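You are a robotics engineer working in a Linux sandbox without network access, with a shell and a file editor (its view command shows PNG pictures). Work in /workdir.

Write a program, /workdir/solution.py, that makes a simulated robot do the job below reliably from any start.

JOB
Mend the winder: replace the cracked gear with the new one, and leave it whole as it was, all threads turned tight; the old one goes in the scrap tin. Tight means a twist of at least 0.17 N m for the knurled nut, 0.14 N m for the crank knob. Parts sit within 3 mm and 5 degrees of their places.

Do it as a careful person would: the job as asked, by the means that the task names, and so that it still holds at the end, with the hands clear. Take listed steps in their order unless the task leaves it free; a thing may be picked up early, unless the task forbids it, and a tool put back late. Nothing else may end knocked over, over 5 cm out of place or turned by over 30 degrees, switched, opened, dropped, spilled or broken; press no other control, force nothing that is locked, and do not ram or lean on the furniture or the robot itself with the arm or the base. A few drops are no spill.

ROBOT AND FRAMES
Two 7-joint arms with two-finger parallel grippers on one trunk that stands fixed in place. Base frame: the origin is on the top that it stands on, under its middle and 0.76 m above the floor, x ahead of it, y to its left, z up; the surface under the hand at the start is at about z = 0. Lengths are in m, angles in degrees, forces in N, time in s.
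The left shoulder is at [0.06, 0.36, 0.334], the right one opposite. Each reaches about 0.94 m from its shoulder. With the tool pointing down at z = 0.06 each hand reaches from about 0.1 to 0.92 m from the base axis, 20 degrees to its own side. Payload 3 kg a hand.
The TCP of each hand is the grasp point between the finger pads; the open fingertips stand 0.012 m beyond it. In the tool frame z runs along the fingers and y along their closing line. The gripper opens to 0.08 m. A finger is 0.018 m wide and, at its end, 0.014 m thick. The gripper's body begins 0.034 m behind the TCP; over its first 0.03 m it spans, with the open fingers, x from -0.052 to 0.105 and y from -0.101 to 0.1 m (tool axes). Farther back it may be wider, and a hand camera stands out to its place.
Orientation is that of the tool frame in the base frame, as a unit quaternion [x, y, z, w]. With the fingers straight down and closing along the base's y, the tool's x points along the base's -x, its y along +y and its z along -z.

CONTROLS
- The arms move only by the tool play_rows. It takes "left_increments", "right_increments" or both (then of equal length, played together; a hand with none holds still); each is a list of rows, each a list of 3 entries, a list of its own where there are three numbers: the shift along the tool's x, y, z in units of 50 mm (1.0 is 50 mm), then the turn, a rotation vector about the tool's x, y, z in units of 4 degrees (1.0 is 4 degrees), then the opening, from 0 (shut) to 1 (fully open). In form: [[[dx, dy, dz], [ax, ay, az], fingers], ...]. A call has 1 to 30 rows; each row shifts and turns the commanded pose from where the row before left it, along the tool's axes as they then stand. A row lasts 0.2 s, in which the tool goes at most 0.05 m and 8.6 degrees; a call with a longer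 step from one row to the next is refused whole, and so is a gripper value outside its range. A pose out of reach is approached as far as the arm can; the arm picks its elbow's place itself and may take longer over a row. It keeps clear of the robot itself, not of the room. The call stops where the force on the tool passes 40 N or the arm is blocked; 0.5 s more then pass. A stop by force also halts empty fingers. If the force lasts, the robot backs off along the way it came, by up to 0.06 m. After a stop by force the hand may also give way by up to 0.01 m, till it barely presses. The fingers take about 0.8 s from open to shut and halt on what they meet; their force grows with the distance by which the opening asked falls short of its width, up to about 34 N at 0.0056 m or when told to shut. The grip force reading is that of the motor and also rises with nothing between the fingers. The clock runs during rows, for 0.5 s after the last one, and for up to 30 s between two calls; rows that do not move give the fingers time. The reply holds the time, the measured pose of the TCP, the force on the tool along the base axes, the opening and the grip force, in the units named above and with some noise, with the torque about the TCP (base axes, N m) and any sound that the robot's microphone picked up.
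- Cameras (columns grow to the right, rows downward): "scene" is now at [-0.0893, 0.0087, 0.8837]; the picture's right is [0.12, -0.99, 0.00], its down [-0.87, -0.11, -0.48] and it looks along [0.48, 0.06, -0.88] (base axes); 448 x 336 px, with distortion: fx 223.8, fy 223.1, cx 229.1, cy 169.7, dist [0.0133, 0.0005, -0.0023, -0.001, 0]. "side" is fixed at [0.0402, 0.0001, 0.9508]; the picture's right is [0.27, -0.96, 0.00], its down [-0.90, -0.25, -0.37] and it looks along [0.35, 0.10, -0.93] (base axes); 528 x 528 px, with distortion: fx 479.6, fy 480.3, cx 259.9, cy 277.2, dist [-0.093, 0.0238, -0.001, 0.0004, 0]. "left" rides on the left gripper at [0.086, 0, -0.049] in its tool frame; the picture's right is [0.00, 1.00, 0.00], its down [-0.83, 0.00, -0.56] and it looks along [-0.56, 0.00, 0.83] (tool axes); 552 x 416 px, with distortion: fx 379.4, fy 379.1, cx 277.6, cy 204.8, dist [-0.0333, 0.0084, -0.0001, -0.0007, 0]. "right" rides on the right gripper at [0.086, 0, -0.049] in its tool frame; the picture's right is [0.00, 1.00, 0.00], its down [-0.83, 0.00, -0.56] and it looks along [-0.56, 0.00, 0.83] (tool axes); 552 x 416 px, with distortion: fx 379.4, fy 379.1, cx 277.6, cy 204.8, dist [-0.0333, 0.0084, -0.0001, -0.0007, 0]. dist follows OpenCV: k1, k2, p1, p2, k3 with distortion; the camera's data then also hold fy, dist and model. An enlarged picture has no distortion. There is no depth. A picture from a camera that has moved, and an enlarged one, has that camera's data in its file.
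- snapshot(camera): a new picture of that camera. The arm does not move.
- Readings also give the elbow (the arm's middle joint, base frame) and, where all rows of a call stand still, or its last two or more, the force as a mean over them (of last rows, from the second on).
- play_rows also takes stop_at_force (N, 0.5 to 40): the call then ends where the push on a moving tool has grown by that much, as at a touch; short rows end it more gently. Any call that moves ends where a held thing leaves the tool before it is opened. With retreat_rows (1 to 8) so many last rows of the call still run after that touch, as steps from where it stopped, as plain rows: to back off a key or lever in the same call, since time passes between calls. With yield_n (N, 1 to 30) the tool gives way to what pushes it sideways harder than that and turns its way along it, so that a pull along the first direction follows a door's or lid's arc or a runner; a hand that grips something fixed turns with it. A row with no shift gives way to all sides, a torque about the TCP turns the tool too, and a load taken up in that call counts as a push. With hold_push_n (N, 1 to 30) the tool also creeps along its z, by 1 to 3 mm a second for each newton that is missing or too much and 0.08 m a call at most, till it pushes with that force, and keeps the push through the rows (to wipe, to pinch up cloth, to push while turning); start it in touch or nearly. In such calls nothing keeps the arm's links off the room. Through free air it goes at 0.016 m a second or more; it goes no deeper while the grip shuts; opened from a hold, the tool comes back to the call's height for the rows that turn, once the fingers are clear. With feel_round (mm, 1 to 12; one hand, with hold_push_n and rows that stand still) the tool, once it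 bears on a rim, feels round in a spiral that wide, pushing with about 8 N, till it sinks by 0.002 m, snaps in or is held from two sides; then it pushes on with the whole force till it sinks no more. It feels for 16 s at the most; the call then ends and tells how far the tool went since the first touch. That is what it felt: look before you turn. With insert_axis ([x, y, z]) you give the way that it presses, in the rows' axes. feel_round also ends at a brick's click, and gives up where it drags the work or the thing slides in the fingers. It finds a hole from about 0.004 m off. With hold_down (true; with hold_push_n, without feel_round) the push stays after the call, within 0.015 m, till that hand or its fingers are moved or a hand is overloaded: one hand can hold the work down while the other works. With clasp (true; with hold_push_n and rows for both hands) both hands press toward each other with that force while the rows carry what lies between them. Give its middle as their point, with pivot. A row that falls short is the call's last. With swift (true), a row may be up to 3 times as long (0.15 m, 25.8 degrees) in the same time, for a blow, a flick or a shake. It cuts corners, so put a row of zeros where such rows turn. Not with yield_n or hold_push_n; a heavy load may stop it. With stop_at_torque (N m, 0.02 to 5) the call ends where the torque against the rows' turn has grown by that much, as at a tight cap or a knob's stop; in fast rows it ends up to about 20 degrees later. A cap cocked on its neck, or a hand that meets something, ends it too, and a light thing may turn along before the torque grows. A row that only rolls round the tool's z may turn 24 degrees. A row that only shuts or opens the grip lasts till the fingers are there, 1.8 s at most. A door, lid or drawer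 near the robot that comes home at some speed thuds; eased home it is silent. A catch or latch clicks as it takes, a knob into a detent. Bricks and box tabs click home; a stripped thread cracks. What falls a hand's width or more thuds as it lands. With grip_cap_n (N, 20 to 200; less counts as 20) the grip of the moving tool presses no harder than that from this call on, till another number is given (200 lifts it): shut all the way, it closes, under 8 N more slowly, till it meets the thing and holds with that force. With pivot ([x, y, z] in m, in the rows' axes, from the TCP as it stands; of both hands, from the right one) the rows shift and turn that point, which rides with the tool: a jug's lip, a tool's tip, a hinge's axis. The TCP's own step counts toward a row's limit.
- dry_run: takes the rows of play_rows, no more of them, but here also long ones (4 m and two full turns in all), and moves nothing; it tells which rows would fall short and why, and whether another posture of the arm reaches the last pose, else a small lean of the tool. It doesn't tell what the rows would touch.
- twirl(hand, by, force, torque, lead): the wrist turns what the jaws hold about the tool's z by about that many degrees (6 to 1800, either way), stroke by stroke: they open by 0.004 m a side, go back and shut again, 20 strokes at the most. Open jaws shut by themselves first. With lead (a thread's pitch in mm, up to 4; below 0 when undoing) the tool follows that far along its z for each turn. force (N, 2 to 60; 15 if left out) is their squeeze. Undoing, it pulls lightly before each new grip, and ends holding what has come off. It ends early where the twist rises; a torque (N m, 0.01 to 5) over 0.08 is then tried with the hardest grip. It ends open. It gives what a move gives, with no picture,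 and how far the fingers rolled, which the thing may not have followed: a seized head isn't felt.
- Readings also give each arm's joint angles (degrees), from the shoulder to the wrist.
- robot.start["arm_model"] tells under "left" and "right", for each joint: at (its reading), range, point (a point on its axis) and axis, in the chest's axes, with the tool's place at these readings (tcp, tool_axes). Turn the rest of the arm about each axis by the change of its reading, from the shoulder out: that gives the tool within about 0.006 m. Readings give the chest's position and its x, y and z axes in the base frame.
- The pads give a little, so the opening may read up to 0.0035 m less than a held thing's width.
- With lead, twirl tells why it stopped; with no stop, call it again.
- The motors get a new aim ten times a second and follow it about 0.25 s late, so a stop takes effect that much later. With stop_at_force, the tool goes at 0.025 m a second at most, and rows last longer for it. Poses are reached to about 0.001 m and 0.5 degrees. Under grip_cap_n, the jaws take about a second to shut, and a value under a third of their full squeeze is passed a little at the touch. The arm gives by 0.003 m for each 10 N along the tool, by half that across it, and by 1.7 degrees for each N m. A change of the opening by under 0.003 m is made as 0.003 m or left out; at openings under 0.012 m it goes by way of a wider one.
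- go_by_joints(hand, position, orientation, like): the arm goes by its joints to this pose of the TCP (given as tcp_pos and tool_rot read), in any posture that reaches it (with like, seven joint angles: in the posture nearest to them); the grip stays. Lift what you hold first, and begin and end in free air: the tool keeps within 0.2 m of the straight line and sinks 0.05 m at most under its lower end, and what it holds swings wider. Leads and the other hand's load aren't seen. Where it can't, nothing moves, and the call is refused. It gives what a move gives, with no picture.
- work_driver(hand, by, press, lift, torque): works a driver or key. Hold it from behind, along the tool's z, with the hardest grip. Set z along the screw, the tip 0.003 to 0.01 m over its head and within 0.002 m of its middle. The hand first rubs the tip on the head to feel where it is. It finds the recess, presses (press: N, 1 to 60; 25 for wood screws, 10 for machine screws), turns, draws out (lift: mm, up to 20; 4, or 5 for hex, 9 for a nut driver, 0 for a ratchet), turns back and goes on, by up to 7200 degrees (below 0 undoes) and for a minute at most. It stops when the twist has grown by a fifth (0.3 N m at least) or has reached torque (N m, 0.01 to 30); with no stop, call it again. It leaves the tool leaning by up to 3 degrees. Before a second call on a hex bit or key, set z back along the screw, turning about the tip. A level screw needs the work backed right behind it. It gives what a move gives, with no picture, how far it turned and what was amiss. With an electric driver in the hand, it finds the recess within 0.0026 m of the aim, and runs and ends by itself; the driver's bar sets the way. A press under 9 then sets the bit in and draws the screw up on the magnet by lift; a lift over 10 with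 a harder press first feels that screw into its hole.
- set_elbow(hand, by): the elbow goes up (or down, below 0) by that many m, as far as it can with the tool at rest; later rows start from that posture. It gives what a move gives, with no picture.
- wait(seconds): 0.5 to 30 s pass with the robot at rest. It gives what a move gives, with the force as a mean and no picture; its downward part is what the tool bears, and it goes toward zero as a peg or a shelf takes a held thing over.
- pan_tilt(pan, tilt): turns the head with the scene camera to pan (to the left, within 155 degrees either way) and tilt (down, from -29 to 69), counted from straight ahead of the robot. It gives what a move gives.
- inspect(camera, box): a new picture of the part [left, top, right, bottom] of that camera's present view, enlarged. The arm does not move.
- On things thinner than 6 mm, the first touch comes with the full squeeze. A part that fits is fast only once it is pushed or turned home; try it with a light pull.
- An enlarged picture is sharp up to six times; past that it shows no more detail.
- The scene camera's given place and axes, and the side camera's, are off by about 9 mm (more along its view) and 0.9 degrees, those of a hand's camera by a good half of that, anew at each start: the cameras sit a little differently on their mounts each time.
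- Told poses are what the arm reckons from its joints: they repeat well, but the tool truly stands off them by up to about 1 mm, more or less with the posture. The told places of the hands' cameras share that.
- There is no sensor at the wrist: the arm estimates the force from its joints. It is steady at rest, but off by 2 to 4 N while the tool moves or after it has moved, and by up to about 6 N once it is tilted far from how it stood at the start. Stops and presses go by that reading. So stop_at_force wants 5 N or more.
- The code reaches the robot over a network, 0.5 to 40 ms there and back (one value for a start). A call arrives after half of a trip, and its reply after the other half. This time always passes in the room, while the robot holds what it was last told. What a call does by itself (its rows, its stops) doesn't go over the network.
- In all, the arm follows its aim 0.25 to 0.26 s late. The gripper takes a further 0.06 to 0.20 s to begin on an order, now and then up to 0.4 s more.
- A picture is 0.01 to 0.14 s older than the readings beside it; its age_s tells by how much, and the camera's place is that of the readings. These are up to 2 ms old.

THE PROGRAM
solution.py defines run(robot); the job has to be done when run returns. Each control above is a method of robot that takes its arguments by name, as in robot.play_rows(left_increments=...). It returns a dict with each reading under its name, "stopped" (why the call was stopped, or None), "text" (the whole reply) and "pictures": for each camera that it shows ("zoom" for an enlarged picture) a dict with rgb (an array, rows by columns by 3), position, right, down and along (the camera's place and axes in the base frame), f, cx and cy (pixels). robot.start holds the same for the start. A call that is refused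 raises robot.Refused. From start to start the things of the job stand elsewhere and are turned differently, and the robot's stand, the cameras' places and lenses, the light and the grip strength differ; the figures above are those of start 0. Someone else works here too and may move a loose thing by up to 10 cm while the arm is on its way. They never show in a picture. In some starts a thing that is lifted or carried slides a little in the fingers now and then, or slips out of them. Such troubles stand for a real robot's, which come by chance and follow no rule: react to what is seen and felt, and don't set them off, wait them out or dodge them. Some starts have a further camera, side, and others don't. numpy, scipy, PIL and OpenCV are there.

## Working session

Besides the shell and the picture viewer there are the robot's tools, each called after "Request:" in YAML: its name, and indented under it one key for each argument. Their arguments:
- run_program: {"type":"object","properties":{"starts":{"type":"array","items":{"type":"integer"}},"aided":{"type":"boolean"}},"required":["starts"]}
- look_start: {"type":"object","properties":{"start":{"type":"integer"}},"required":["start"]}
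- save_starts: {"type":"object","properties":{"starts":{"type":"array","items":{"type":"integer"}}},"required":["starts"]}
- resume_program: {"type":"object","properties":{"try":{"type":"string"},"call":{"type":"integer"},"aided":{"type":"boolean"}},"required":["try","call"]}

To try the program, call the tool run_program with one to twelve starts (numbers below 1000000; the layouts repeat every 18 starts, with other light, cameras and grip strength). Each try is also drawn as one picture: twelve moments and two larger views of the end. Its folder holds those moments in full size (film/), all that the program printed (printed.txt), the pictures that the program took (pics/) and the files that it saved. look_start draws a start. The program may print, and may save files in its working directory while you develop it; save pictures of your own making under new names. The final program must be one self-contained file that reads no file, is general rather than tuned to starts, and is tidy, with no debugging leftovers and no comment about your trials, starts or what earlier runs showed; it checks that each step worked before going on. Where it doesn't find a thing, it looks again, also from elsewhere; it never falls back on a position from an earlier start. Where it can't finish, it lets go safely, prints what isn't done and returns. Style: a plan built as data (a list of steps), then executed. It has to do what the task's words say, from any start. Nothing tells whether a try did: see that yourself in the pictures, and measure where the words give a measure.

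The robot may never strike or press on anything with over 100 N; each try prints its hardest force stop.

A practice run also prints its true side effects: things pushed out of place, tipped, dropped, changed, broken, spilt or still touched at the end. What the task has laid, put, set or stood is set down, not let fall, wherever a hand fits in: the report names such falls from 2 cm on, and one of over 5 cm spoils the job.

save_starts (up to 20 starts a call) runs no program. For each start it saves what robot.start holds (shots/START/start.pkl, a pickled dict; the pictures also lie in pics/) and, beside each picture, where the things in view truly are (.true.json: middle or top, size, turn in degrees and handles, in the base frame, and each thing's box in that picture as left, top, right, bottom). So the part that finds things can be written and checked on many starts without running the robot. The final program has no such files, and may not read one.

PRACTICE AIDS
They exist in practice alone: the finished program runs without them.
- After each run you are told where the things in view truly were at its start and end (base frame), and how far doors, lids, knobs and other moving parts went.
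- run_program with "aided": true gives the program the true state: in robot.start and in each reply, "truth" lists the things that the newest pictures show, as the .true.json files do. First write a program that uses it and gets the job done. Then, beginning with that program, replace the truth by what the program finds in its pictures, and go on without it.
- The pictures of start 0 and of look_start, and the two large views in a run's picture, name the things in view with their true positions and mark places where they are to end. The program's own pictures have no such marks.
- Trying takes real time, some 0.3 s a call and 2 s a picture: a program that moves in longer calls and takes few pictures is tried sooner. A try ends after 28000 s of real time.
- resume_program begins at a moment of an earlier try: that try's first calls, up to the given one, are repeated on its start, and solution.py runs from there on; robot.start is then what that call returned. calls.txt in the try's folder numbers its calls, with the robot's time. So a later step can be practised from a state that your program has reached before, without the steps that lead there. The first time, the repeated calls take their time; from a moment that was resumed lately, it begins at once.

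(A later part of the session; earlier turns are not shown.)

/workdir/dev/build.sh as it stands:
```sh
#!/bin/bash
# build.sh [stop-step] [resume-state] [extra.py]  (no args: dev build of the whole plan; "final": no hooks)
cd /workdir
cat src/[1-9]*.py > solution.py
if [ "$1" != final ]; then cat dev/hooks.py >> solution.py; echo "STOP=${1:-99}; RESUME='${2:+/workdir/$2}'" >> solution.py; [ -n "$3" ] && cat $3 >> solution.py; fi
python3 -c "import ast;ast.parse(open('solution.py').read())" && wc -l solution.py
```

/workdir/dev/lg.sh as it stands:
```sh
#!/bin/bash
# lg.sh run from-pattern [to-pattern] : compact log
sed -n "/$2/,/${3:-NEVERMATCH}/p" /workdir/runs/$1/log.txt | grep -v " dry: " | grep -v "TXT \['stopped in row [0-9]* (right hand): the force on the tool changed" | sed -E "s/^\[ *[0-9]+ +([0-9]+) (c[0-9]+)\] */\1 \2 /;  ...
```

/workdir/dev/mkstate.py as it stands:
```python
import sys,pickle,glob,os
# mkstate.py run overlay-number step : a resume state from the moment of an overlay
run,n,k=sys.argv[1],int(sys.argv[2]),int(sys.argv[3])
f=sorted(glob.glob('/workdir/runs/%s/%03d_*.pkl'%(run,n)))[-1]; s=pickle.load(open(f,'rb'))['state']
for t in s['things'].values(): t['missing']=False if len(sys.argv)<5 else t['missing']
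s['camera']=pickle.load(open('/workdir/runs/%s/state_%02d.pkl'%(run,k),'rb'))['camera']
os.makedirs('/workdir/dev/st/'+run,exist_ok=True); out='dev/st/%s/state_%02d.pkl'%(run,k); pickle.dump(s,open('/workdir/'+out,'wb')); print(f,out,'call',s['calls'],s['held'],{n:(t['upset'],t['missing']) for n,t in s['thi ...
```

```bash
cd /workdir && W=210 dev/lg.sh 025_start9 "RESUME" | grep -v "TXT \['stops so" | head -60
```

```text
0 c0 RESUME /workdir/dev/st/023_start9/state_05.pkl
0 c75 === STEP 5 take off cone
0 c75 ROUND cone None
0 c75 ROUND cone None
0 c75 ROUND cone None
0 c76 ROUND cone [479.5 168. 32.1 65. -26.] w51.3 left 34
0 c76 WAY OUT cone [-17.32 10. 0.]
158 c79 play 25 at [494.2 181.4 84.5 94.8 -0.2] e [-0.6 0.6 -0.1 -0.3 -0.2] F [-2.2 -1.5 0.5] Mz 0.02 op 0.0021 0.1 J [58. -7. -48.]
160 c80 play 11 sf6 at [495. 181.5 66.1 94.8 -0.3] e [0.2 0.7 5.2 -0.3 -0.3] F [-0.7 -1.3 0.3] Mz 0.07 op 0.0021 0.0 J [57. -7. -48.]
163 c81 play 9 sf25 at [478.7 191.7 65.9 94.8 -0.4] e [1. 0.1 2.3 -0. -0.1] F [1.3 -2.6 6.6] Mz 0.01 op 0.0021 0.0 J [59. -7. -46.]
164 c82 play 3 at [476.9 191.5 122.3 94.8 -0.3] e [-0.8 0. -1.3 -0. 0.] F [-1.3 -0.8 -1.3] Mz -0.02 op 0.0021 0.1 J [59. -7. -45.]
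165 c84 play 4 at [475.4 189.8 146.1 105.2 0.1] e [0.5 -0.2 -0.7 0.2 0.1] F [-0.5 -2. 1.2] Mz -0.11 op 0.08 0.0 J [57. -5. -54.]
169 c87 play 16 at [474.6 190.2 146.9 0.2 0.2] e [-0.4 0.2 0.1 0.2 0.2] F [-1.2 0.1 1.6] Mz 0.01 op 0.08 0.1 J [73. -24. 42.]
176 c90 play 30 at [474.8 190. 146.5 210. -0.1] e [-0.1 0. -0.3 0. -0.1] F [-1.8 0.3 2.1] Mz -0.04 op 0.08 0.0 J [42. 13. -151.]
176 c91 001_out2_cone OK [(107, 0.77), (107, 0.77), (45, 0.14), (6, 0.12)] [486.9 236.8 52.4] y91.9 l107.3 mid [487.18 191.17 47.21] U TRUE [0.488, 0.192, 0.038] y70.0 t107 [-0.019, 0.094]
176 c92 ROUND cone [488.2 169.1 33.9 241.2 36.] w51.8 left 46
176 c93 ROUND cone [488.2 169.1 33.9 241.2 36.] w51.8 left 46
195 c95 play 10 at [487.8 169.1 93.3 241.3 36.] e [-0.5 0. -0.6 0.1 -0.] F [-0.1 -0.6 0.6] Mz 0.04 op 0.063 0.0 J [36. 9. -167.]
195 c96 002_cone OK sup [0.8] [486.1 236.6 51.6] y91.9 l107.3 d [0.7 -0.8 0.5] y-0.0 l0.1 base d [0. 0. 0.] y0.0 TRUE [0.488, 0.192, 0.038] y70.0 t107 [-0.019, 0.094]
195 c97 ROUND cone [487.3 168.8 33.9 241.1 36.] w51.8 left 46
201 c98 play 15 sf8 at [486.8 168.4 34. 241.2 35.9] e [-0.6 -0.4 0.1 0.1 -0.1] F [-0.5 -0.4 0.1] Mz 0.06 op 0.063 0.0 J [42. 3. -167.]
203 c99 play 1 cap200 at [486.9 168.5 34.2 241.2 35.9] e [-0.5 -0.3 0.3 0.1 -0.1] F [-1.3 -0.2 0.6] Mz -0.02 op 0.0345 36.8 J [42. 3. -166.]
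203 c99 PRINT take off cone: the fingers did not shut on the cone
206 c100 play 13 sf15 at [487.7 169.5 94.1 241.2 35.9] e [0.3 0.7 0.2 0.1 -0.1] F [0.9 0.1 -0.6] Mz 0.08 op 0.0425 0.0 J [37. 8. -165.]
206 c101 ROUND cone [477.3 186.1 32.1 61.1 -26.] w51.0 left 34
206 c101 WAY OUT cone [-10. 17.32 0.]
218 c105 play 46 at [486.9 168.8 82.7 0.9 -0.1] e [-0.4 -0. -0.4 -0.2 -0.1] F [1.9 -0.4 2.3] Mz 0.03 op 0.0029 0.0 J [66. -17. 40.]
220 c106 play 12 sf6 at [487.9 169.2 58.3 0.9 -0.1] e [0.6 0.4 7.8 -0.2 -0.1] F [-0.9 -2.6 1.9] Mz 0.03 op 0.0029 0.0 J [67. -18. 39.]
223 c107 play 9 sf25 at [477.4 186. 56. 0.9 -0.1] e [-0.5 -0.5 0.2 0. 0.] F [0.3 -0.1 0.5] Mz -0.01 op 0.0029 0.0 J [68. -17. 41.]
224 c108 play 3 at [477. 186. 116.2 1. -0.] e [-0.9 -0.5 0.4 0.1 0.1] F [0.2 -2.3 -0.1] Mz 0.03 op 0.0029 0.1 J [68. -18. 42.]
225 c110 play 4 at [476.4 207.7 144.7 0.1 0.] e [0. -0.5 -0.6 0.1 0.] F [-2.6 -1.4 1.9] Mz 0.05 op 0.08 0.0 J [69. -19. 45.]
229 c113 play 16 at [476.2 207.9 145.4 105.1 -0.4] e [-0.2 -0.4 0.1 0.1 -0.4] F [-1.3 0.3 1.1] Mz 0.07 op 0.08 0.0 J [53. 1. -51.]
233 c116 play 16 at [476.7 207.8 145.6 210. 0.1] e [0.3 -0.4 0.3 0. 0.1] F [-1.3 -0.6 0.2] Mz 0.09 op 0.08 0.1 J [39. 18. -148.]
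233 c117 003_out2_cone OK [(106, 0.77), (106, 0.76), (24, 0.16), (51, 0.12)] [525.6 239.4 51.5] y69.7 l107.0 mid [509.24 201.08 46.63] U TRUE [0.503, 0.201, 0.037] y31.0 t107 [-0.02, 0.095]
233 c118 ROUND cone [484.7 170.2 29.2 59.4 -26.] w36.0 left 31
233 c119 ROUND cone [484.7 170.2 29.2 59.4 -26.] w36.0 left 31
253 c121 play 28 at [484.2 170.5 88.9 59.5 -26.1] e [-0.4 0.2 -0.3 0.1 -0.1] F [0. 0.5 1.] Mz 0.05 op 0.047 0.0 J [52. 2. -30.]
253 c122 004_cone OK sup [0.87] [526.2 240.3 50.9] y70.1 l106.3 d [0.9 0.1 -0.9] y-0.0 l0.7 base d [0. 0. 0.] y0.0 TRUE [0.503, 0.201, 0.037] y31.0 t107 [-0.02, 0.095]
253 c123 ROUND cone [485. 171. 29.2 59.3 -26.] w36.0 left 30
257 c124 play 15 sf8 at [484.9 170.8 29.3 59.6 -25.9] e [-0.1 -0.1 0.1 0.3 0.1] F [-0.6 -0.2 0.6] Mz 0.01 op 0.047 0.1 J [49. 6. -32.]
258 c125 play 1 cap200 at [484.8 170.8 29.2 59.6 -25.9] e [-0.2 -0.1 -0. 0.3 0.1] F [-0.6 -0.1 0.6] Mz 0.0 op 0.0342 37.3 J [49. 6. -32.]
258 c126 005_hand_cone sup 0.98 shift [0.93 0.18 -0.74] turn [-0.02 -0.27 -0.2] TRUE [0.503, 0.201, 0.037] y31.0 t107 [-0.02, 0.095]
259 c127 play 4 sf15 at [485.1 170.5 45.7 59. -25.9] e [0.1 -0.4 0.5 -0.2 0.1] F [-0.2 -0.3 1.2] Mz 0.06 op 0.0342 37.2 J [50. 4. -31.]
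270 c188 play 37 at [530.9 300.9 118.5 199.8 49.8] e [-0. 0.2 -0.6 -0.2 -0.2] F [-0.5 1.1 0.7] Mz -0.03 op 0.0342 37.0 J [68. -16. -79.]
270 c189 006_hand_cone sup 0.96 shift [0.84 0.03 -0.] turn [0. -0.55 -0.17] TRUE [0.516, 0.295, 0.087] y30.0 t31 [0.022, 0.151]
270 c189 firm cone
273 c190 play 13 sf6 at [530.7 300.6 94.3 200. 49.2] e [-0.3 -0.1 9.2 0. -0.8] F [1.6 1.7 -0.3] Mz 0.02 op 0.0342 37.1 J [67. -17. -76.]
275 c191 play 5 at [530. 301. 154. 200.1 50.] e [-0.7 0.4 -0.3 0.1 0.8] F [-0.8 1.4 -0.3] Mz -0.03 op 0.0452 0.0 J [67. -15. -83.]
278 c193 play 12 at [506.7 290.8 238.8 210.1 0.2] e [-1.6 1.2 -1. 0.1 0.2] F [-0.5 0.9 1.3] Mz 0.08 op 0.08 0.2 J [47. 19. -149.]
282 c196 play 16 at [507.6 290.5 249.8 105. 0.4] e [-0.7 0.9 -0. -0. 0.4] F [-0.6 -0.5 -0.9] Mz 0.07 op 0.08 0.1 J [53. 7. -48.]
286 c199 play 20 at [507.7 289.6 165.5 0.2 -0.2] e [-0.6 -0. -0.3 0.2 -0.2] F [0.5 0.1 0.4] Mz 0.07 op 0.08 0.1 J [60. -8. 53.]
286 c200 007_out2_cone OK [(42, 0.85), (42, 0.85), (39, 0.51), (94, 0.19)] [493.7 290.3 24.3] y25.7 l42.0 mid [517.54 294.87 56.83] U TRUE [0.522, 0.303, 0.058] y26.0 t42 [-0.005, 0.121]
286 c201 ROUND cone [536.9 310. 77. 24.4 -12.] w37.0 left 26
286 c202 ROUND cone [536.9 310. 77. 24.4 -12.] w37.0 left 26
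303 c204 play 8 at [537. 310.3 136.7 24.2 -12.3] e [0. 0.3 -0.3 -0.2 -0.3] F [-0.5 0.1 1.5] Mz 0.09 op 0.048 0.1 J [60. -7. 33.]
303 c205 008_cone OK sup [0.86] [494. 290.5 23.5] y25.7 l41.6 d [0.8 0.1 -0.3] y-0.0 l0.4 base d [0. 0. 0.] y0.0 TRUE [0.522, 0.303, 0.058] y26.0 t42 [-0.005, 0.121]
303 c206 ROUND cone [537. 309.9 76.6 24.3 -12.] w37.0 left 26
307 c207 play 16 sf8 at [537.5 309.7 76.5 24.2 -12.3] e [0.5 -0.2 -0.1 -0.1 -0.3] F [0.1 -1.7 1.1] Mz 0.03 op 0.048 0.0 J [59. -7. 33.]
309 c208 play 1 cap200 at [537.5 309.7 76.5 24.2 -12.3] e [0.5 -0.2 -0.1 -0.1 -0.3] F [-0.1 -1.6 1.4] Mz 0.08 op 0.0357 37.1 J [59. -7. 33.]
309 c209 009_hand_cone sup 0.99 shift [-0.04 0.58 -0.43] turn [0.85 -0.34 1.18] TRUE [0.522, 0.303, 0.058] y27.0 t41 [-0.005, 0.121]
```

```bash
cd /workdir && python3 dev/mkstate.py 023_start2 64 14; dev/build.sh -2 'dev/st/*/state_*.pkl'
```

```text
/workdir/runs/023_start2/064_out2_left_nut.pkl dev/st/023_start2/state_14.pkl call 335 None {}
1947 solution.py
```

Request:
resume_program:
  try: "023_start10"
  call: 159
  aided: true

```text
start 10: the program ran to its end; ended at 687 s after 213 calls; force stops 0; side effects: none; picture: runs/026_start10/film.png
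truly, at the start (base frame, m): large gear middle [0.355, 0.13, 0.047], turned -90.0 degrees; new gear middle [0.295, -0.07, 0.018], turned -90.0 degrees; bridge plate middle [0.355, 0.18, 0.051], turned -90.0 degrees; crank middle [0.355, 0.105, 0.081], turned -90.0 degrees; winding cone middle [0.355, 0.244, 0.105], turned -90.0 degrees; knurled nut middle [0.355, 0.312, 0.062], turned -90.0 degrees; knurled nut middle [0.355, 0.048, 0.062], turned -90.0 degrees; crank knob middle [0.355, 0.13, 0.08], turned -90.0 degrees; cracked gear middle [0.355, 0.201, 0.034], turned -90.0 degrees; scrap tin top [0.445, -0.095, 0.012], turned -90.0 degrees; bottle cap middle [0.659, 0.555, 0.185], turned -78.0 degrees; water bottle middle [0.659, 0.555, 0.094], turned -78.0 degrees; crumpled tissue middle [0.618, 0.471, 0.008], its own corners [[0.61, 0.495, 0.0], [0.6, 0.459, 0.0], [0.626, 0.451, 0.0], [0.641, 0.487, 0.0]], 56% lying open; butterfly ornament middle [0.845, 0.403, 0.295], turned -90.0 degrees; scrap tin middle [0.445, -0.095, 0.019], turned -90.0 degrees; string loop middle [0.848, -0.018, 0.439]
truly, at the end (base frame, m): large gear middle [0.354, 0.13, 0.047], turned -89.0 degrees; small gear middle [0.355, 0.244, 0.047], turned -98.0 degrees; new gear middle [0.295, -0.07, 0.018], turned -90.0 degrees; bridge plate middle [0.355, 0.18, 0.051], turned -90.0 degrees; crank middle [0.346, -0.095, 0.032], turned 101.0 degrees; winding cone middle [0.484, 0.295, 0.056], turned -78.0 degrees; knurled nut middle [0.355, 0.312, 0.062], turned -90.0 degrees; knurled nut middle [0.464, 0.007, 0.014], turned -92.0 degrees; crank knob middle [0.5, 0.007, 0.018], turned -105.0 degrees; cracked gear middle [0.354, 0.201, 0.034], turned -89.0 degrees; scrap tin top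 [0.445, -0.095, 0.012], turned -90.0 degrees; scrap tin middle [0.445, -0.095, 0.019], turned -90.0 degrees; work board middle [0.375, 0.18, 0.004], turned -90.0 degrees; winder base middle [0.355, 0.18, 0.068], turned -90.0 degrees; winder leaflet middle [0.666, 0.127, 0.133], turned -90.0 degrees; charging cable plug middle [0.325, -0.248, 0.003], turned -54.0 degrees
truly, parts that move: clip jaw turns from -18 (shut) to 28 (open) degrees: 1.9 at the start, 1.9 to 1.9 on the way, 1.9 at the end
take off crank: the fingers did not shut on the crank
```

Request:
resume_program:
  try: "023_start4"
  call: 499
  aided: true

```text
start 4: the program ran to its end; ended at 1751 s after 602 calls; force stops 0; side effects: none; picture: runs/027_start4/film.png
truly, at the start (base frame, m): large gear middle [0.305, 0.13, 0.047], turned -90.0 degrees; new gear middle [0.245, -0.07, 0.018], turned -90.0 degrees; bridge plate middle [0.305, 0.18, 0.051], turned -90.0 degrees; crank middle [0.305, 0.105, 0.081], turned -90.0 degrees; winding cone middle [0.305, 0.244, 0.105], turned -90.0 degrees; knurled nut middle [0.305, 0.312, 0.062], turned -90.0 degrees; knurled nut middle [0.305, 0.048, 0.062], turned -90.0 degrees; crank knob middle [0.305, 0.13, 0.08], turned -90.0 degrees; cracked gear middle [0.305, 0.201, 0.034], turned -90.0 degrees; scrap tin top [0.395, -0.095, 0.012], turned -90.0 degrees; bottle cap middle [0.609, 0.555, 0.185], turned -78.0 degrees; water bottle middle [0.609, 0.555, 0.094], turned -78.0 degrees; butterfly ornament middle [0.795, 0.403, 0.295], turned -90.0 degrees; crumpled tissue middle [0.568, 0.471, 0.008], its own corners [[0.56, 0.495, 0.0], [0.55, 0.459, 0.0], [0.575, 0.451, 0.0], [0.591, 0.487, 0.0]], 56% lying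 open; tub lid middle [0.7, 0.63, 0.115], turned -86.0 degrees; clip jaw middle [0.788, 0.113, 0.346], turned to 1.9 degrees (shut -18.0, open 28.0)
truly, at the end (base frame, m): large gear middle [0.305, 0.13, 0.047], turned -90.0 degrees; small gear middle [0.304, 0.244, 0.047], turned -90.0 degrees; new gear middle [0.304, 0.201, 0.034], turned -89.0 degrees; bridge plate middle [0.214, 0.18, 0.013], turned -90.0 degrees; crank middle [0.413, 0.097, 0.032], turned 179.0 degrees; winding cone middle [0.435, 0.294, 0.056], turned -70.0 degrees; knurled nut middle [0.441, 0.159, 0.014], turned -133.0 degrees; knurled nut middle [0.423, 0.008, 0.014], turned -92.0 degrees; crank knob middle [0.395, 0.065, 0.018], turned 51.0 degrees; cracked gear middle [0.397, -0.094, 0.022], turned -90.0 degrees; scrap tin top [0.395, -0.095, 0.012], turned -90.0 degrees; winder base middle [0.304, 0.18, 0.068], turned -90.0 degrees; work board middle [0.325, 0.18, 0.004], turned -90.0 degrees; wrist strap middle [0.226, -0.23, 0.002]; scrap tin middle [0.395, -0.095, 0.019], turned -90.0 degrees; charging cable plug middle [0.275, -0.248, 0.003], turned -54.0 degrees
truly, parts that move: clip jaw turns from -18 (shut) to 28 (open) degrees: 1.9 at the start, 1.9 to 1.9 on the way, 1.9 at the end
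put on plate: the hand cannot get at the plate
put on plate: the plate is not to be seen where it should be
put on plate: the plate is not to be seen where it should be
put on plate: the plate is not to be seen where it should be
put on plate: the plate is not to be seen where it should be
put on plate: the plate is not to be seen where it should be
put on plate: the plate is not to be seen where it should be
```

Request:
resume_program:
  try: "023_start2"
  call: 335
  aided: true

```text
start 2: the program ran to its end; ended at 769 s after 12 calls; force stops 0; side effects: none; picture: runs/028_start2/film.png
truly, at the start (base frame, m): large gear middle [0.355, 0.08, 0.047], turned -90.0 degrees; new gear middle [0.295, -0.12, 0.018], turned -90.0 degrees; bridge plate middle [0.355, 0.13, 0.051], turned -90.0 degrees; crank middle [0.355, 0.055, 0.081], turned -90.0 degrees; winding cone middle [0.355, 0.194, 0.105], turned -90.0 degrees; knurled nut middle [0.355, 0.262, 0.062], turned -90.0 degrees; knurled nut middle [0.355, -0.002, 0.062], turned -90.0 degrees; crank knob middle [0.355, 0.08, 0.08], turned -90.0 degrees; cracked gear middle [0.355, 0.151, 0.034], turned -90.0 degrees; scrap tin top [0.445, -0.145, 0.012], turned -90.0 degrees; adapter plug middle [0.827, -0.225, 0.279], turned -90.0 degrees; string loop middle [0.848, -0.067, 0.439]; adapter cord middle [0.829, -0.221, 0.23]; wide cable plug middle [0.777, -0.208, 0.124], turned -90.0 degrees; clip jaw middle [0.838, 0.063, 0.346], turned to 1.9 degrees (shut -18.0, open 28.0); adapter switch middle [0.821, -0.202, 0.16], slid to -0.0 (shut 0.0, open 0.002)
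truly, at the end (base frame, m): large gear middle [0.354, 0.08, 0.047], turned -89.0 degrees; small gear middle [0.354, 0.194, 0.047], turned -90.0 degrees; new gear middle [0.354, 0.151, 0.034], turned -90.0 degrees; bridge plate middle [0.355, 0.13, 0.051], turned -90.0 degrees; crank middle [0.502, 0.048, 0.032], turned 23.0 degrees; winding cone middle [0.485, 0.245, 0.056], turned -70.0 degrees; knurled nut middle [0.424, 0.182, 0.014], turned -125.0 degrees; knurled nut middle [0.465, -0.042, 0.014], turned -93.0 degrees; crank knob middle [0.5, -0.042, 0.018], turned -94.0 degrees; cracked gear middle [0.446, -0.145, 0.022], turned -78.0 degrees; scrap tin top [0.445, -0.145, 0.012], turned -90.0 degrees; winder base middle [0.354, 0.13, 0.068], turned -90.0 degrees; work board middle [0.375, 0.13, 0.004], turned -90.0 degrees; bottle cap middle [0.659, 0.505, 0.185], turned -78.0 degrees; winder leaflet middle [0.653, 0.072, 0.133], turned -91.0 degrees; crumpled tissue middle [0.618, 0.421, 0.008], its own corners [[0.61, 0.445, 0.0], [0.6, 0.409, 0.0], [0.625, 0.401, 0.0], [0.641, 0.437, 0.0]], 56% lying open
truly, parts that move: clip jaw turns from -18 (shut) to 28 (open) degrees: 1.9 at the start, 1.9 to 1.9 on the way, 1.9 at the end; adapter switch slides from 0 (shut) to 2 (open) mm: -0 at the start, -0 to -0 on the way, -0 at the end
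put on left nut: the hand cannot get at the left nut
put on left nut: the hand cannot reach the top of the left nut
put on left nut: the hand cannot reach the top of the left nut
put on left nut: the hand cannot reach the top of the left nut
put on left nut: the hand cannot reach the top of the left nut
put on left nut: the hand cannot reach the top of the left nut
put on left nut: the hand cannot reach the top of the left nut
```

```bash
cd /workdir && F='TXT \|^[0-9]* c[0-9]* play [0-9]* at'; W=200 dev/lg.sh 026_start10 "RESUME" "STEP 8" | grep -v "$F" | head -40; echo; W=200 dev/lg.sh 027_start4 "RESUME" | grep -v "$F" | head -34; echo;  W=200 dev/lg.sh 028_start2 "RESUME" | grep -v "$F" | head -12
```

```text
0 c0 RESUME /workdir/dev/st/023_start10/state_07.pkl
0 c159 === STEP 7 take off crank
0 c160 ROUND crank [466.9 92.4 24.9 15.9 0.] w23.0 left 91
0 c161 ROUND crank [466.9 92.4 24.9 15.9 0.] w23.0 left 91
362 c164 001_crank OK sup [0.95] [464.6 99.9 27.9] y128.0 l116.8 d [0.9 0.4 0.4] y-0.0 l0.3 base d [-0. 0. 0.] y-0.0 TRUE [0.449, 0.07, 0.02] y-157.0 t117 [-0.01, 0.05]
362 c165 ROUND crank [467.1 92.5 23.9 16. 0.] w22.8 left 91
366 c166 play 15 sf8 at [467.9 92.5 23.8 15.9 0.1] e [0.8 -0. -0.1 -0.2 0.1] F [0.9 1.3 0.6] Mz 0.01 op 0.0337 0.0 J [57. -9. 25.]
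367 c167 play 1 cap200 at [467.9 92.6 24. 15.9 0.1] e [0.8 0.1 0.1 -0.2 0.1] F [0.8 1.4 0.9] Mz 0.04 op 0.0125 45.1 J [57. -9. 25.]
367 c167 PRINT take off crank: the fingers did not shut on the crank
371 c168 play 13 sf15 at [467.2 92.2 83.6 16.2 -0.1] e [0.1 -0.3 -0.3 0.2 -0.1] F [1.8 -1.1 -0.4] Mz -0.11 op 0.0205 0.1 J [58. -10. 26.]
371 c169 ROUND crank [507.1 92.5 23.9 16. 0.] w22.8 left 91
371 c169 WAY OUT crank [40. 0. 0.]
378 c173 play 9 sf6 at [425.5 51.7 37.7 108.6 0.] e [0.3 -0. 7.2 0. 0.] F [1.4 -1.2 1.7] Mz 0.12 op 0.003 0.1 J [43. 5. -56.]
382 c174 play 16 sf25 at [465.1 51.5 34.8 108.6 0.1] e [-0.5 -0.2 -0.4 -0. 0.1] F [2.5 -0.4 0.] Mz 0.09 op 0.003 0.0 J [40. 5. -59.]
395 c184 002_out2_crank OK [(88, 0.9), (87, 0.34), (86, 0.3), (29, 0.2)] [473.2 98.4 25.] y2.8 l88.2 mid [453.3 69.4 25.06] U TRUE [0.457, 0.068, 0.022] y-164.0 t88 [0.0, 0.043]
395 c185 ROUND crank [443.5 83. 20.8 196. 0.] w9.0 left 90
395 c186 ROUND crank [443.5 83. 20.8 196. 0.] w9.0 left 90
422 c189 003_crank OK sup [0.99] [472.6 98.1 24.2] y0.1 l87.9 d [0.8 -0.7 0.1] y-0.2 l0.3 base d [-0. 0. 0.] y-0.0 TRUE [0.457, 0.068, 0.022] y-164.0 t88 [0.0, 0.043]
422 c190 ROUND crank [443. 82.7 20.1 196. 0.] w9.0 left 90
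426 c191 play 15 sf8 at [443.4 82.5 19.7 195.9 -0.2] e [0.4 -0.2 -0.4 -0.1 -0.2] F [3.2 -0.6 0.2] Mz 0.21 op 0.0196 0.1 J [28. 20. -130.]
427 c192 play 1 cap200 at [443.4 82.4 19.9 195.9 -0.2] e [0.4 -0.3 -0.2 -0.1 -0.2] F [3.3 -0.8 0.6] Mz 0.19 op 0.0083 44.8 J [28. 20. -130.]
427 c193 004_hand_crank sup 0.98 shift [0.18 -0.01 -0.13] turn [-0.04 -1.14 -0.31] TRUE [0.457, 0.068, 0.022] y-164.0 t89 [0.001, 0.042]
429 c194 play 6 sf15 at [443. 82.8 46.8 195.9 -0.2] e [-0. 0.1 -0.3 -0.1 -0.2] F [3.2 1. -0.3] Mz 0.08 op 0.0083 45.3 J [27. 22. -131.]
429 c195 ROUND crank None
429 c196 ROUND crank None
429 c197 ROUND crank None
429 c198 ROUND crank None
429 c199 ROUND crank None
429 c200 ROUND crank None
429 c201 ROUND crank None
429 c202 ROUND crank None
429 c203 ROUND crank None
429 c204 ROUND crank None
429 c205 ROUND crank None
429 c206 ROUND crank None
429 c207 ROUND crank None
429 c208 ROUND crank None
429 c209 ROUND crank None
429 c210 ROUND crank None
437 c215 005_hand_crank sup 0.96 shift [0.01 -0.1 0.07] turn [-0.01 0.31 0.] TRUE [0.447, 0.087, 0.055] y90.0 t90 [0.032, 0.077]

0 c0 RESUME /workdir/dev/st/023_start4/state_13.pkl
0 c499 === STEP 13 put on plate
1122 c503 001_left_stud OK sup [0.32, 0.82] [303.4 312.2 46.8] y0.2 d [-0.6 0.7 0.] y0.0 base d [-0.5 0.9 -0.] y0.0
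1126 c506 002_right_stud OK sup [0.52, 0.87] [304.6 48.2 46.6] y0.2 d [0.1 -0.2 -0.1] y-0.0 base d [0.5 -0.1 -0.1] y-0.0
1126 c506 ALIGN [304.5 179.5 8.8] y0.2 -> [304. 180.2 8.7] y0.2
1130 c509 003_base OK sup [0.74] [304.8 180. 8.6] y0.2 d [0.8 -0.2 -0.1] y-0.0 base d [0.8 -0.2 -0.1] y-0.0
1130 c509 ROUND plate None
1130 c509 PRINT put on plate: the hand cannot get at the plate
1133 c510 play 13 sf15 at [304.1 179.9 173.9 90.1 -0.] e [0.1 -0.3 0.7 -0.2 -0.] F [0.7 -0.7 -1.3] Mz -0.26 op 0.0793 0.1 J [93. -28. -34.]
1133 c511 ROUND plate [213.9 153.3 27.5 90.3 24.] w0.0 left 0
1133 c512 ROUND plate [213.9 153.3 27.5 90.3 24.] w0.0 left 0
1136 c515 004_plate OK sup [1.0] [213.7 180.8 8.7] y0.2 l0.1 d [-0.1 0. -0.1] y-0.1 l0.1 base d [0. 0. 0.] y0.0 TRUE [0.214, 0.18, 0.013] y-90.0 t180 [0.008, 0.018]
1136 c516 ROUND plate [213.8 153.3 27.4 90.2 24.] w0.0 left 0
1140 c517 play 15 sf8 at [214. 153.6 27. 90.3 24.1] e [0.2 0.3 -0.4 0.1 0.1] F [-0.1 0.1 0.1] Mz -0.02 op 0.0109 0.1 J [97. -23. -22.]
1141 c518 play 1 cap200 at [214. 153.7 27.1 90.3 24.1] e [0.2 0.4 -0.3 0.1 0.1] F [-0.1 0. 0.1] Mz -0.01 op 0.0 31.6 J [97. -23. -22.]
1141 c519 005_hand_plate sup 0.99 shift [0.41 -0.07 -0.57] turn [-0.15 -0.57 0.03] TRUE [0.214, 0.18, 0.013] y-90.0 t180 [0.008, 0.018]
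1143 c520 play 6 sf15 at [213.5 153.2 54.3 90.2 24.] e [-0.3 -0.2 -0.1 -0.1 -0.] F [-0.8 -0.4 -1.6] Mz -0.13 op 0.0 31.7 J [99. -25. -22.]
1143 c521 ROUND plate None
1143 c522 ROUND plate None
1143 c530 ROUND plate None
1143 c538 ROUND plate None
1143 c546 ROUND plate None
1151 c607 006_hand_plate sup 0.05 shift [-0.21 7.17 -0.22] turn [-2.13 0.21 0.06] TRUE [0.214, 0.18, 0.013] y-90.0 t180 [0.008, 0.018]
1151 c607 firm plate
1154 c608 play 12 sf6 at [237.8 -4.2 23.1 180.2 24.1] e [0.2 -0. 0.2 -0. 0.] F [0.8 -0.4 1.3] Mz 0.16 op 0.0 32.1 J [111. -46. -42.]
1166 c618 007_out2_plate NOT SEEN [(74, 0.43), (27, 0.12)] [178. 21.3 23.2] y-158.1 l74.3 mid [173.22 21.33 24.6] U TRUE [0.214, 0.18, 0.013] y-90.0 t180 [0.008, 0.018]
1166 c618 PRINT put on plate: the plate is not to be seen where it should be
1182 c619 play 13 sf15 at [210.4 -4.5 258. 0. -0.1] e [-0.2 -0.1 0.7 0. -0.1] F [1.2 -2.2 -1.9] Mz -0.32 op 0.08 0.0 J [82. -15. 73.]
1191 c628 008_out2_plate NOT SEEN [(63, 0.45), (31, 0.11)] [178.1 -11.7 12.] y0.1 l63.1 mid [173.67 -11.71 14.3] U TRUE [0.214, 0.18, 0.013] y-90.0 t180 [0.008, 0.018]
1208 c631 009_scan_plate [('[319. -157.3 8.6] y-88.0', 0.16), ('[143.8 -130.8 0.6] y180.0', 0.15), ('[368. -156.9 8.6] y92.0', 0.14), ('[143.7 -116.8 0.6] y180.0', 0.14)] TRUE [0.214, 0.18, 0.013] y-9
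1227 c640 010_out2_plate NOT SEEN [(13, 0.3), (13, 0.24)] [317.9 -154.6 3.3] y90.0 l13.8 mid [317.89 -155.8 8.16] U TRUE [0.214, 0.18, 0.013] y-90.0 t180 [0.008, 0.018]
1245 c643 011_scan_plate [('[211.2 177.8 8.6] y0.0', 0.31), ('[211.2 184.8 8.6] y0.0', 0.3), ('[218.2 177.9 8.6] y0.0', 0.25), ('[218.2 184.9 8.6] y-4.0', 0.24)] TRUE [0.214, 0.18, 0.013] y-90.0 t180 
1266 c652 012_out2_plate OK [(0, 0.93), (0, 0.93)] [213.5 180.6 8.5] y0.3 l0.1 mid [213.52 180.57 13.45] U TRUE [0.214, 0.18, 0.013] y-90.0 t180 [0.008, 0.018]
1266 c653 ROUND plate [213.6 153.2 27.2 90.3 24.] w0.0 left 0

0 c0 RESUME /workdir/dev/st/023_start2/state_14.pkl
0 c335 === STEP 14 put on left nut
743 c339 001_left_stud OK sup [0.76, 0.98] [354.1 262. 45.1] y0.2 d [-0. -0.1 -0.1] y-0.0 base d [0. -0. -0.1] y-0.0
743 c339 ROUND left nut None
743 c339 PRINT put on left nut: the hand cannot get at the left nut
747 c340 play 13 sf15 at [354.2 262. 183.5 15.1 -11.9] e [0. -0.1 0.1 -0. 0.1] F [-0.9 -2.3 -3.] Mz -0.01 op 0.0796 0.1 J [56. 11. 65.]
747 c340 ROUND left nut None
747 c341 ROUND left nut [458.8 161.8 15.3 30.2 0.] w24.8 left 0
747 c341 WAY OUT left nut [34.64 -20. 0.]
747 c341 PRINT put on left nut: the hand cannot reach the top of the left nut
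754 c342 play 13 sf15 at [354.8 262.6 243.1 15.1 -11.9] e [0.6 0.5 -0.3 -0. 0.1] F [-1.8 -1.1 -3.9] Mz 0.09 op 0.0796 0.1 J [56. 12. 63.]
754 c342 ROUND left nut None
```

```bash
cd /workdir && grep -H "PRINT" runs/02[12]_start*/log.txt | grep -v "holds a twist" | sed -E "s/ +/ /g; s/runs.//; s/.log.txt//" | awk -F: '{c[$1]++; if (c[$1]<=3) print}' | cut -c1-170
```

```text
021_start1:[1989 890 c453] PRINT the winder is mended
021_start10:[ 962 380 c190] PRINT take off left nut: stopped in row 10 (right hand): the held thing left the tool; the commanded pose is now the measured one
021_start10:[1176 528 c492] PRINT take off left nut: the left nut is nowhere to be seen
021_start10:[1352 691 c750] PRINT take off left nut: the left nut is nowhere to be seen
021_start12:[1985 882 c445] PRINT the winder is mended
021_start13:[1893 871 c446] PRINT the winder is mended
021_start15:[1979 826 c409] PRINT put on crank: the crank is not seen in its place
021_start15:[2009 851 c426] PRINT put on knob: the knob has slid in the fingers
021_start15:[2283 989 c501] PRINT the winder is mended
021_start16:[2059 908 c463] PRINT the winder is mended
021_start17:[1344 636 c414] PRINT scrap cracked gear: the cracked gear is nowhere to be seen
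021_start17:[1378 670 c440] PRINT scrap cracked gear: the arm fell short
021_start17:[1379 672 c441] PRINT scrap cracked gear: the arm fell short
021_start2:[2068 908 c454] PRINT the winder is mended
021_start3:[2226 960 c473] PRINT the winder is mended
021_start4:[2059 904 c458] PRINT the winder is mended
021_start6:[ 403 168 c96] PRINT take off knob: something lies where the knob should go
021_start6:[ 406 169 c97] PRINT take off knob: there is no room for the knob
021_start6:[ 410 171 c98] PRINT take off knob: there is no room for the knob
021_start9:[2120 928 c462] PRINT the winder is mended
022_start0:[1155 590 c303] PRINT put on right nut: stopped in row 9 (right hand): the held thing left the tool; the commanded pose is now the measured one
022_start0:[1211 630 c319] PRINT put on right nut: the right nut is not to be seen where it should be
022_start0:[1222 637 c324] PRINT put on right nut: the hand cannot get at the right nut
022_start10:[ 873 431 c212] PRINT put on new gear: stopped in row 15 (right hand): the held thing left the tool; the commanded pose is now the measured one
022_start10:[ 892 439 c218] PRINT put on new gear: the hand cannot get at the new gear
022_start10:[ 894 451 c219] PRINT put on new gear: the hand cannot get at the new gear
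022_start14:[1848 972 c486] PRINT the winder is mended
022_start7:[1167 624 c319] PRINT put on right nut: stopped in row 8 (right hand): the held thing left the tool; the commanded pose is now the measured one
022_start7:[1924 1049 c520] PRINT the winder is mended
```

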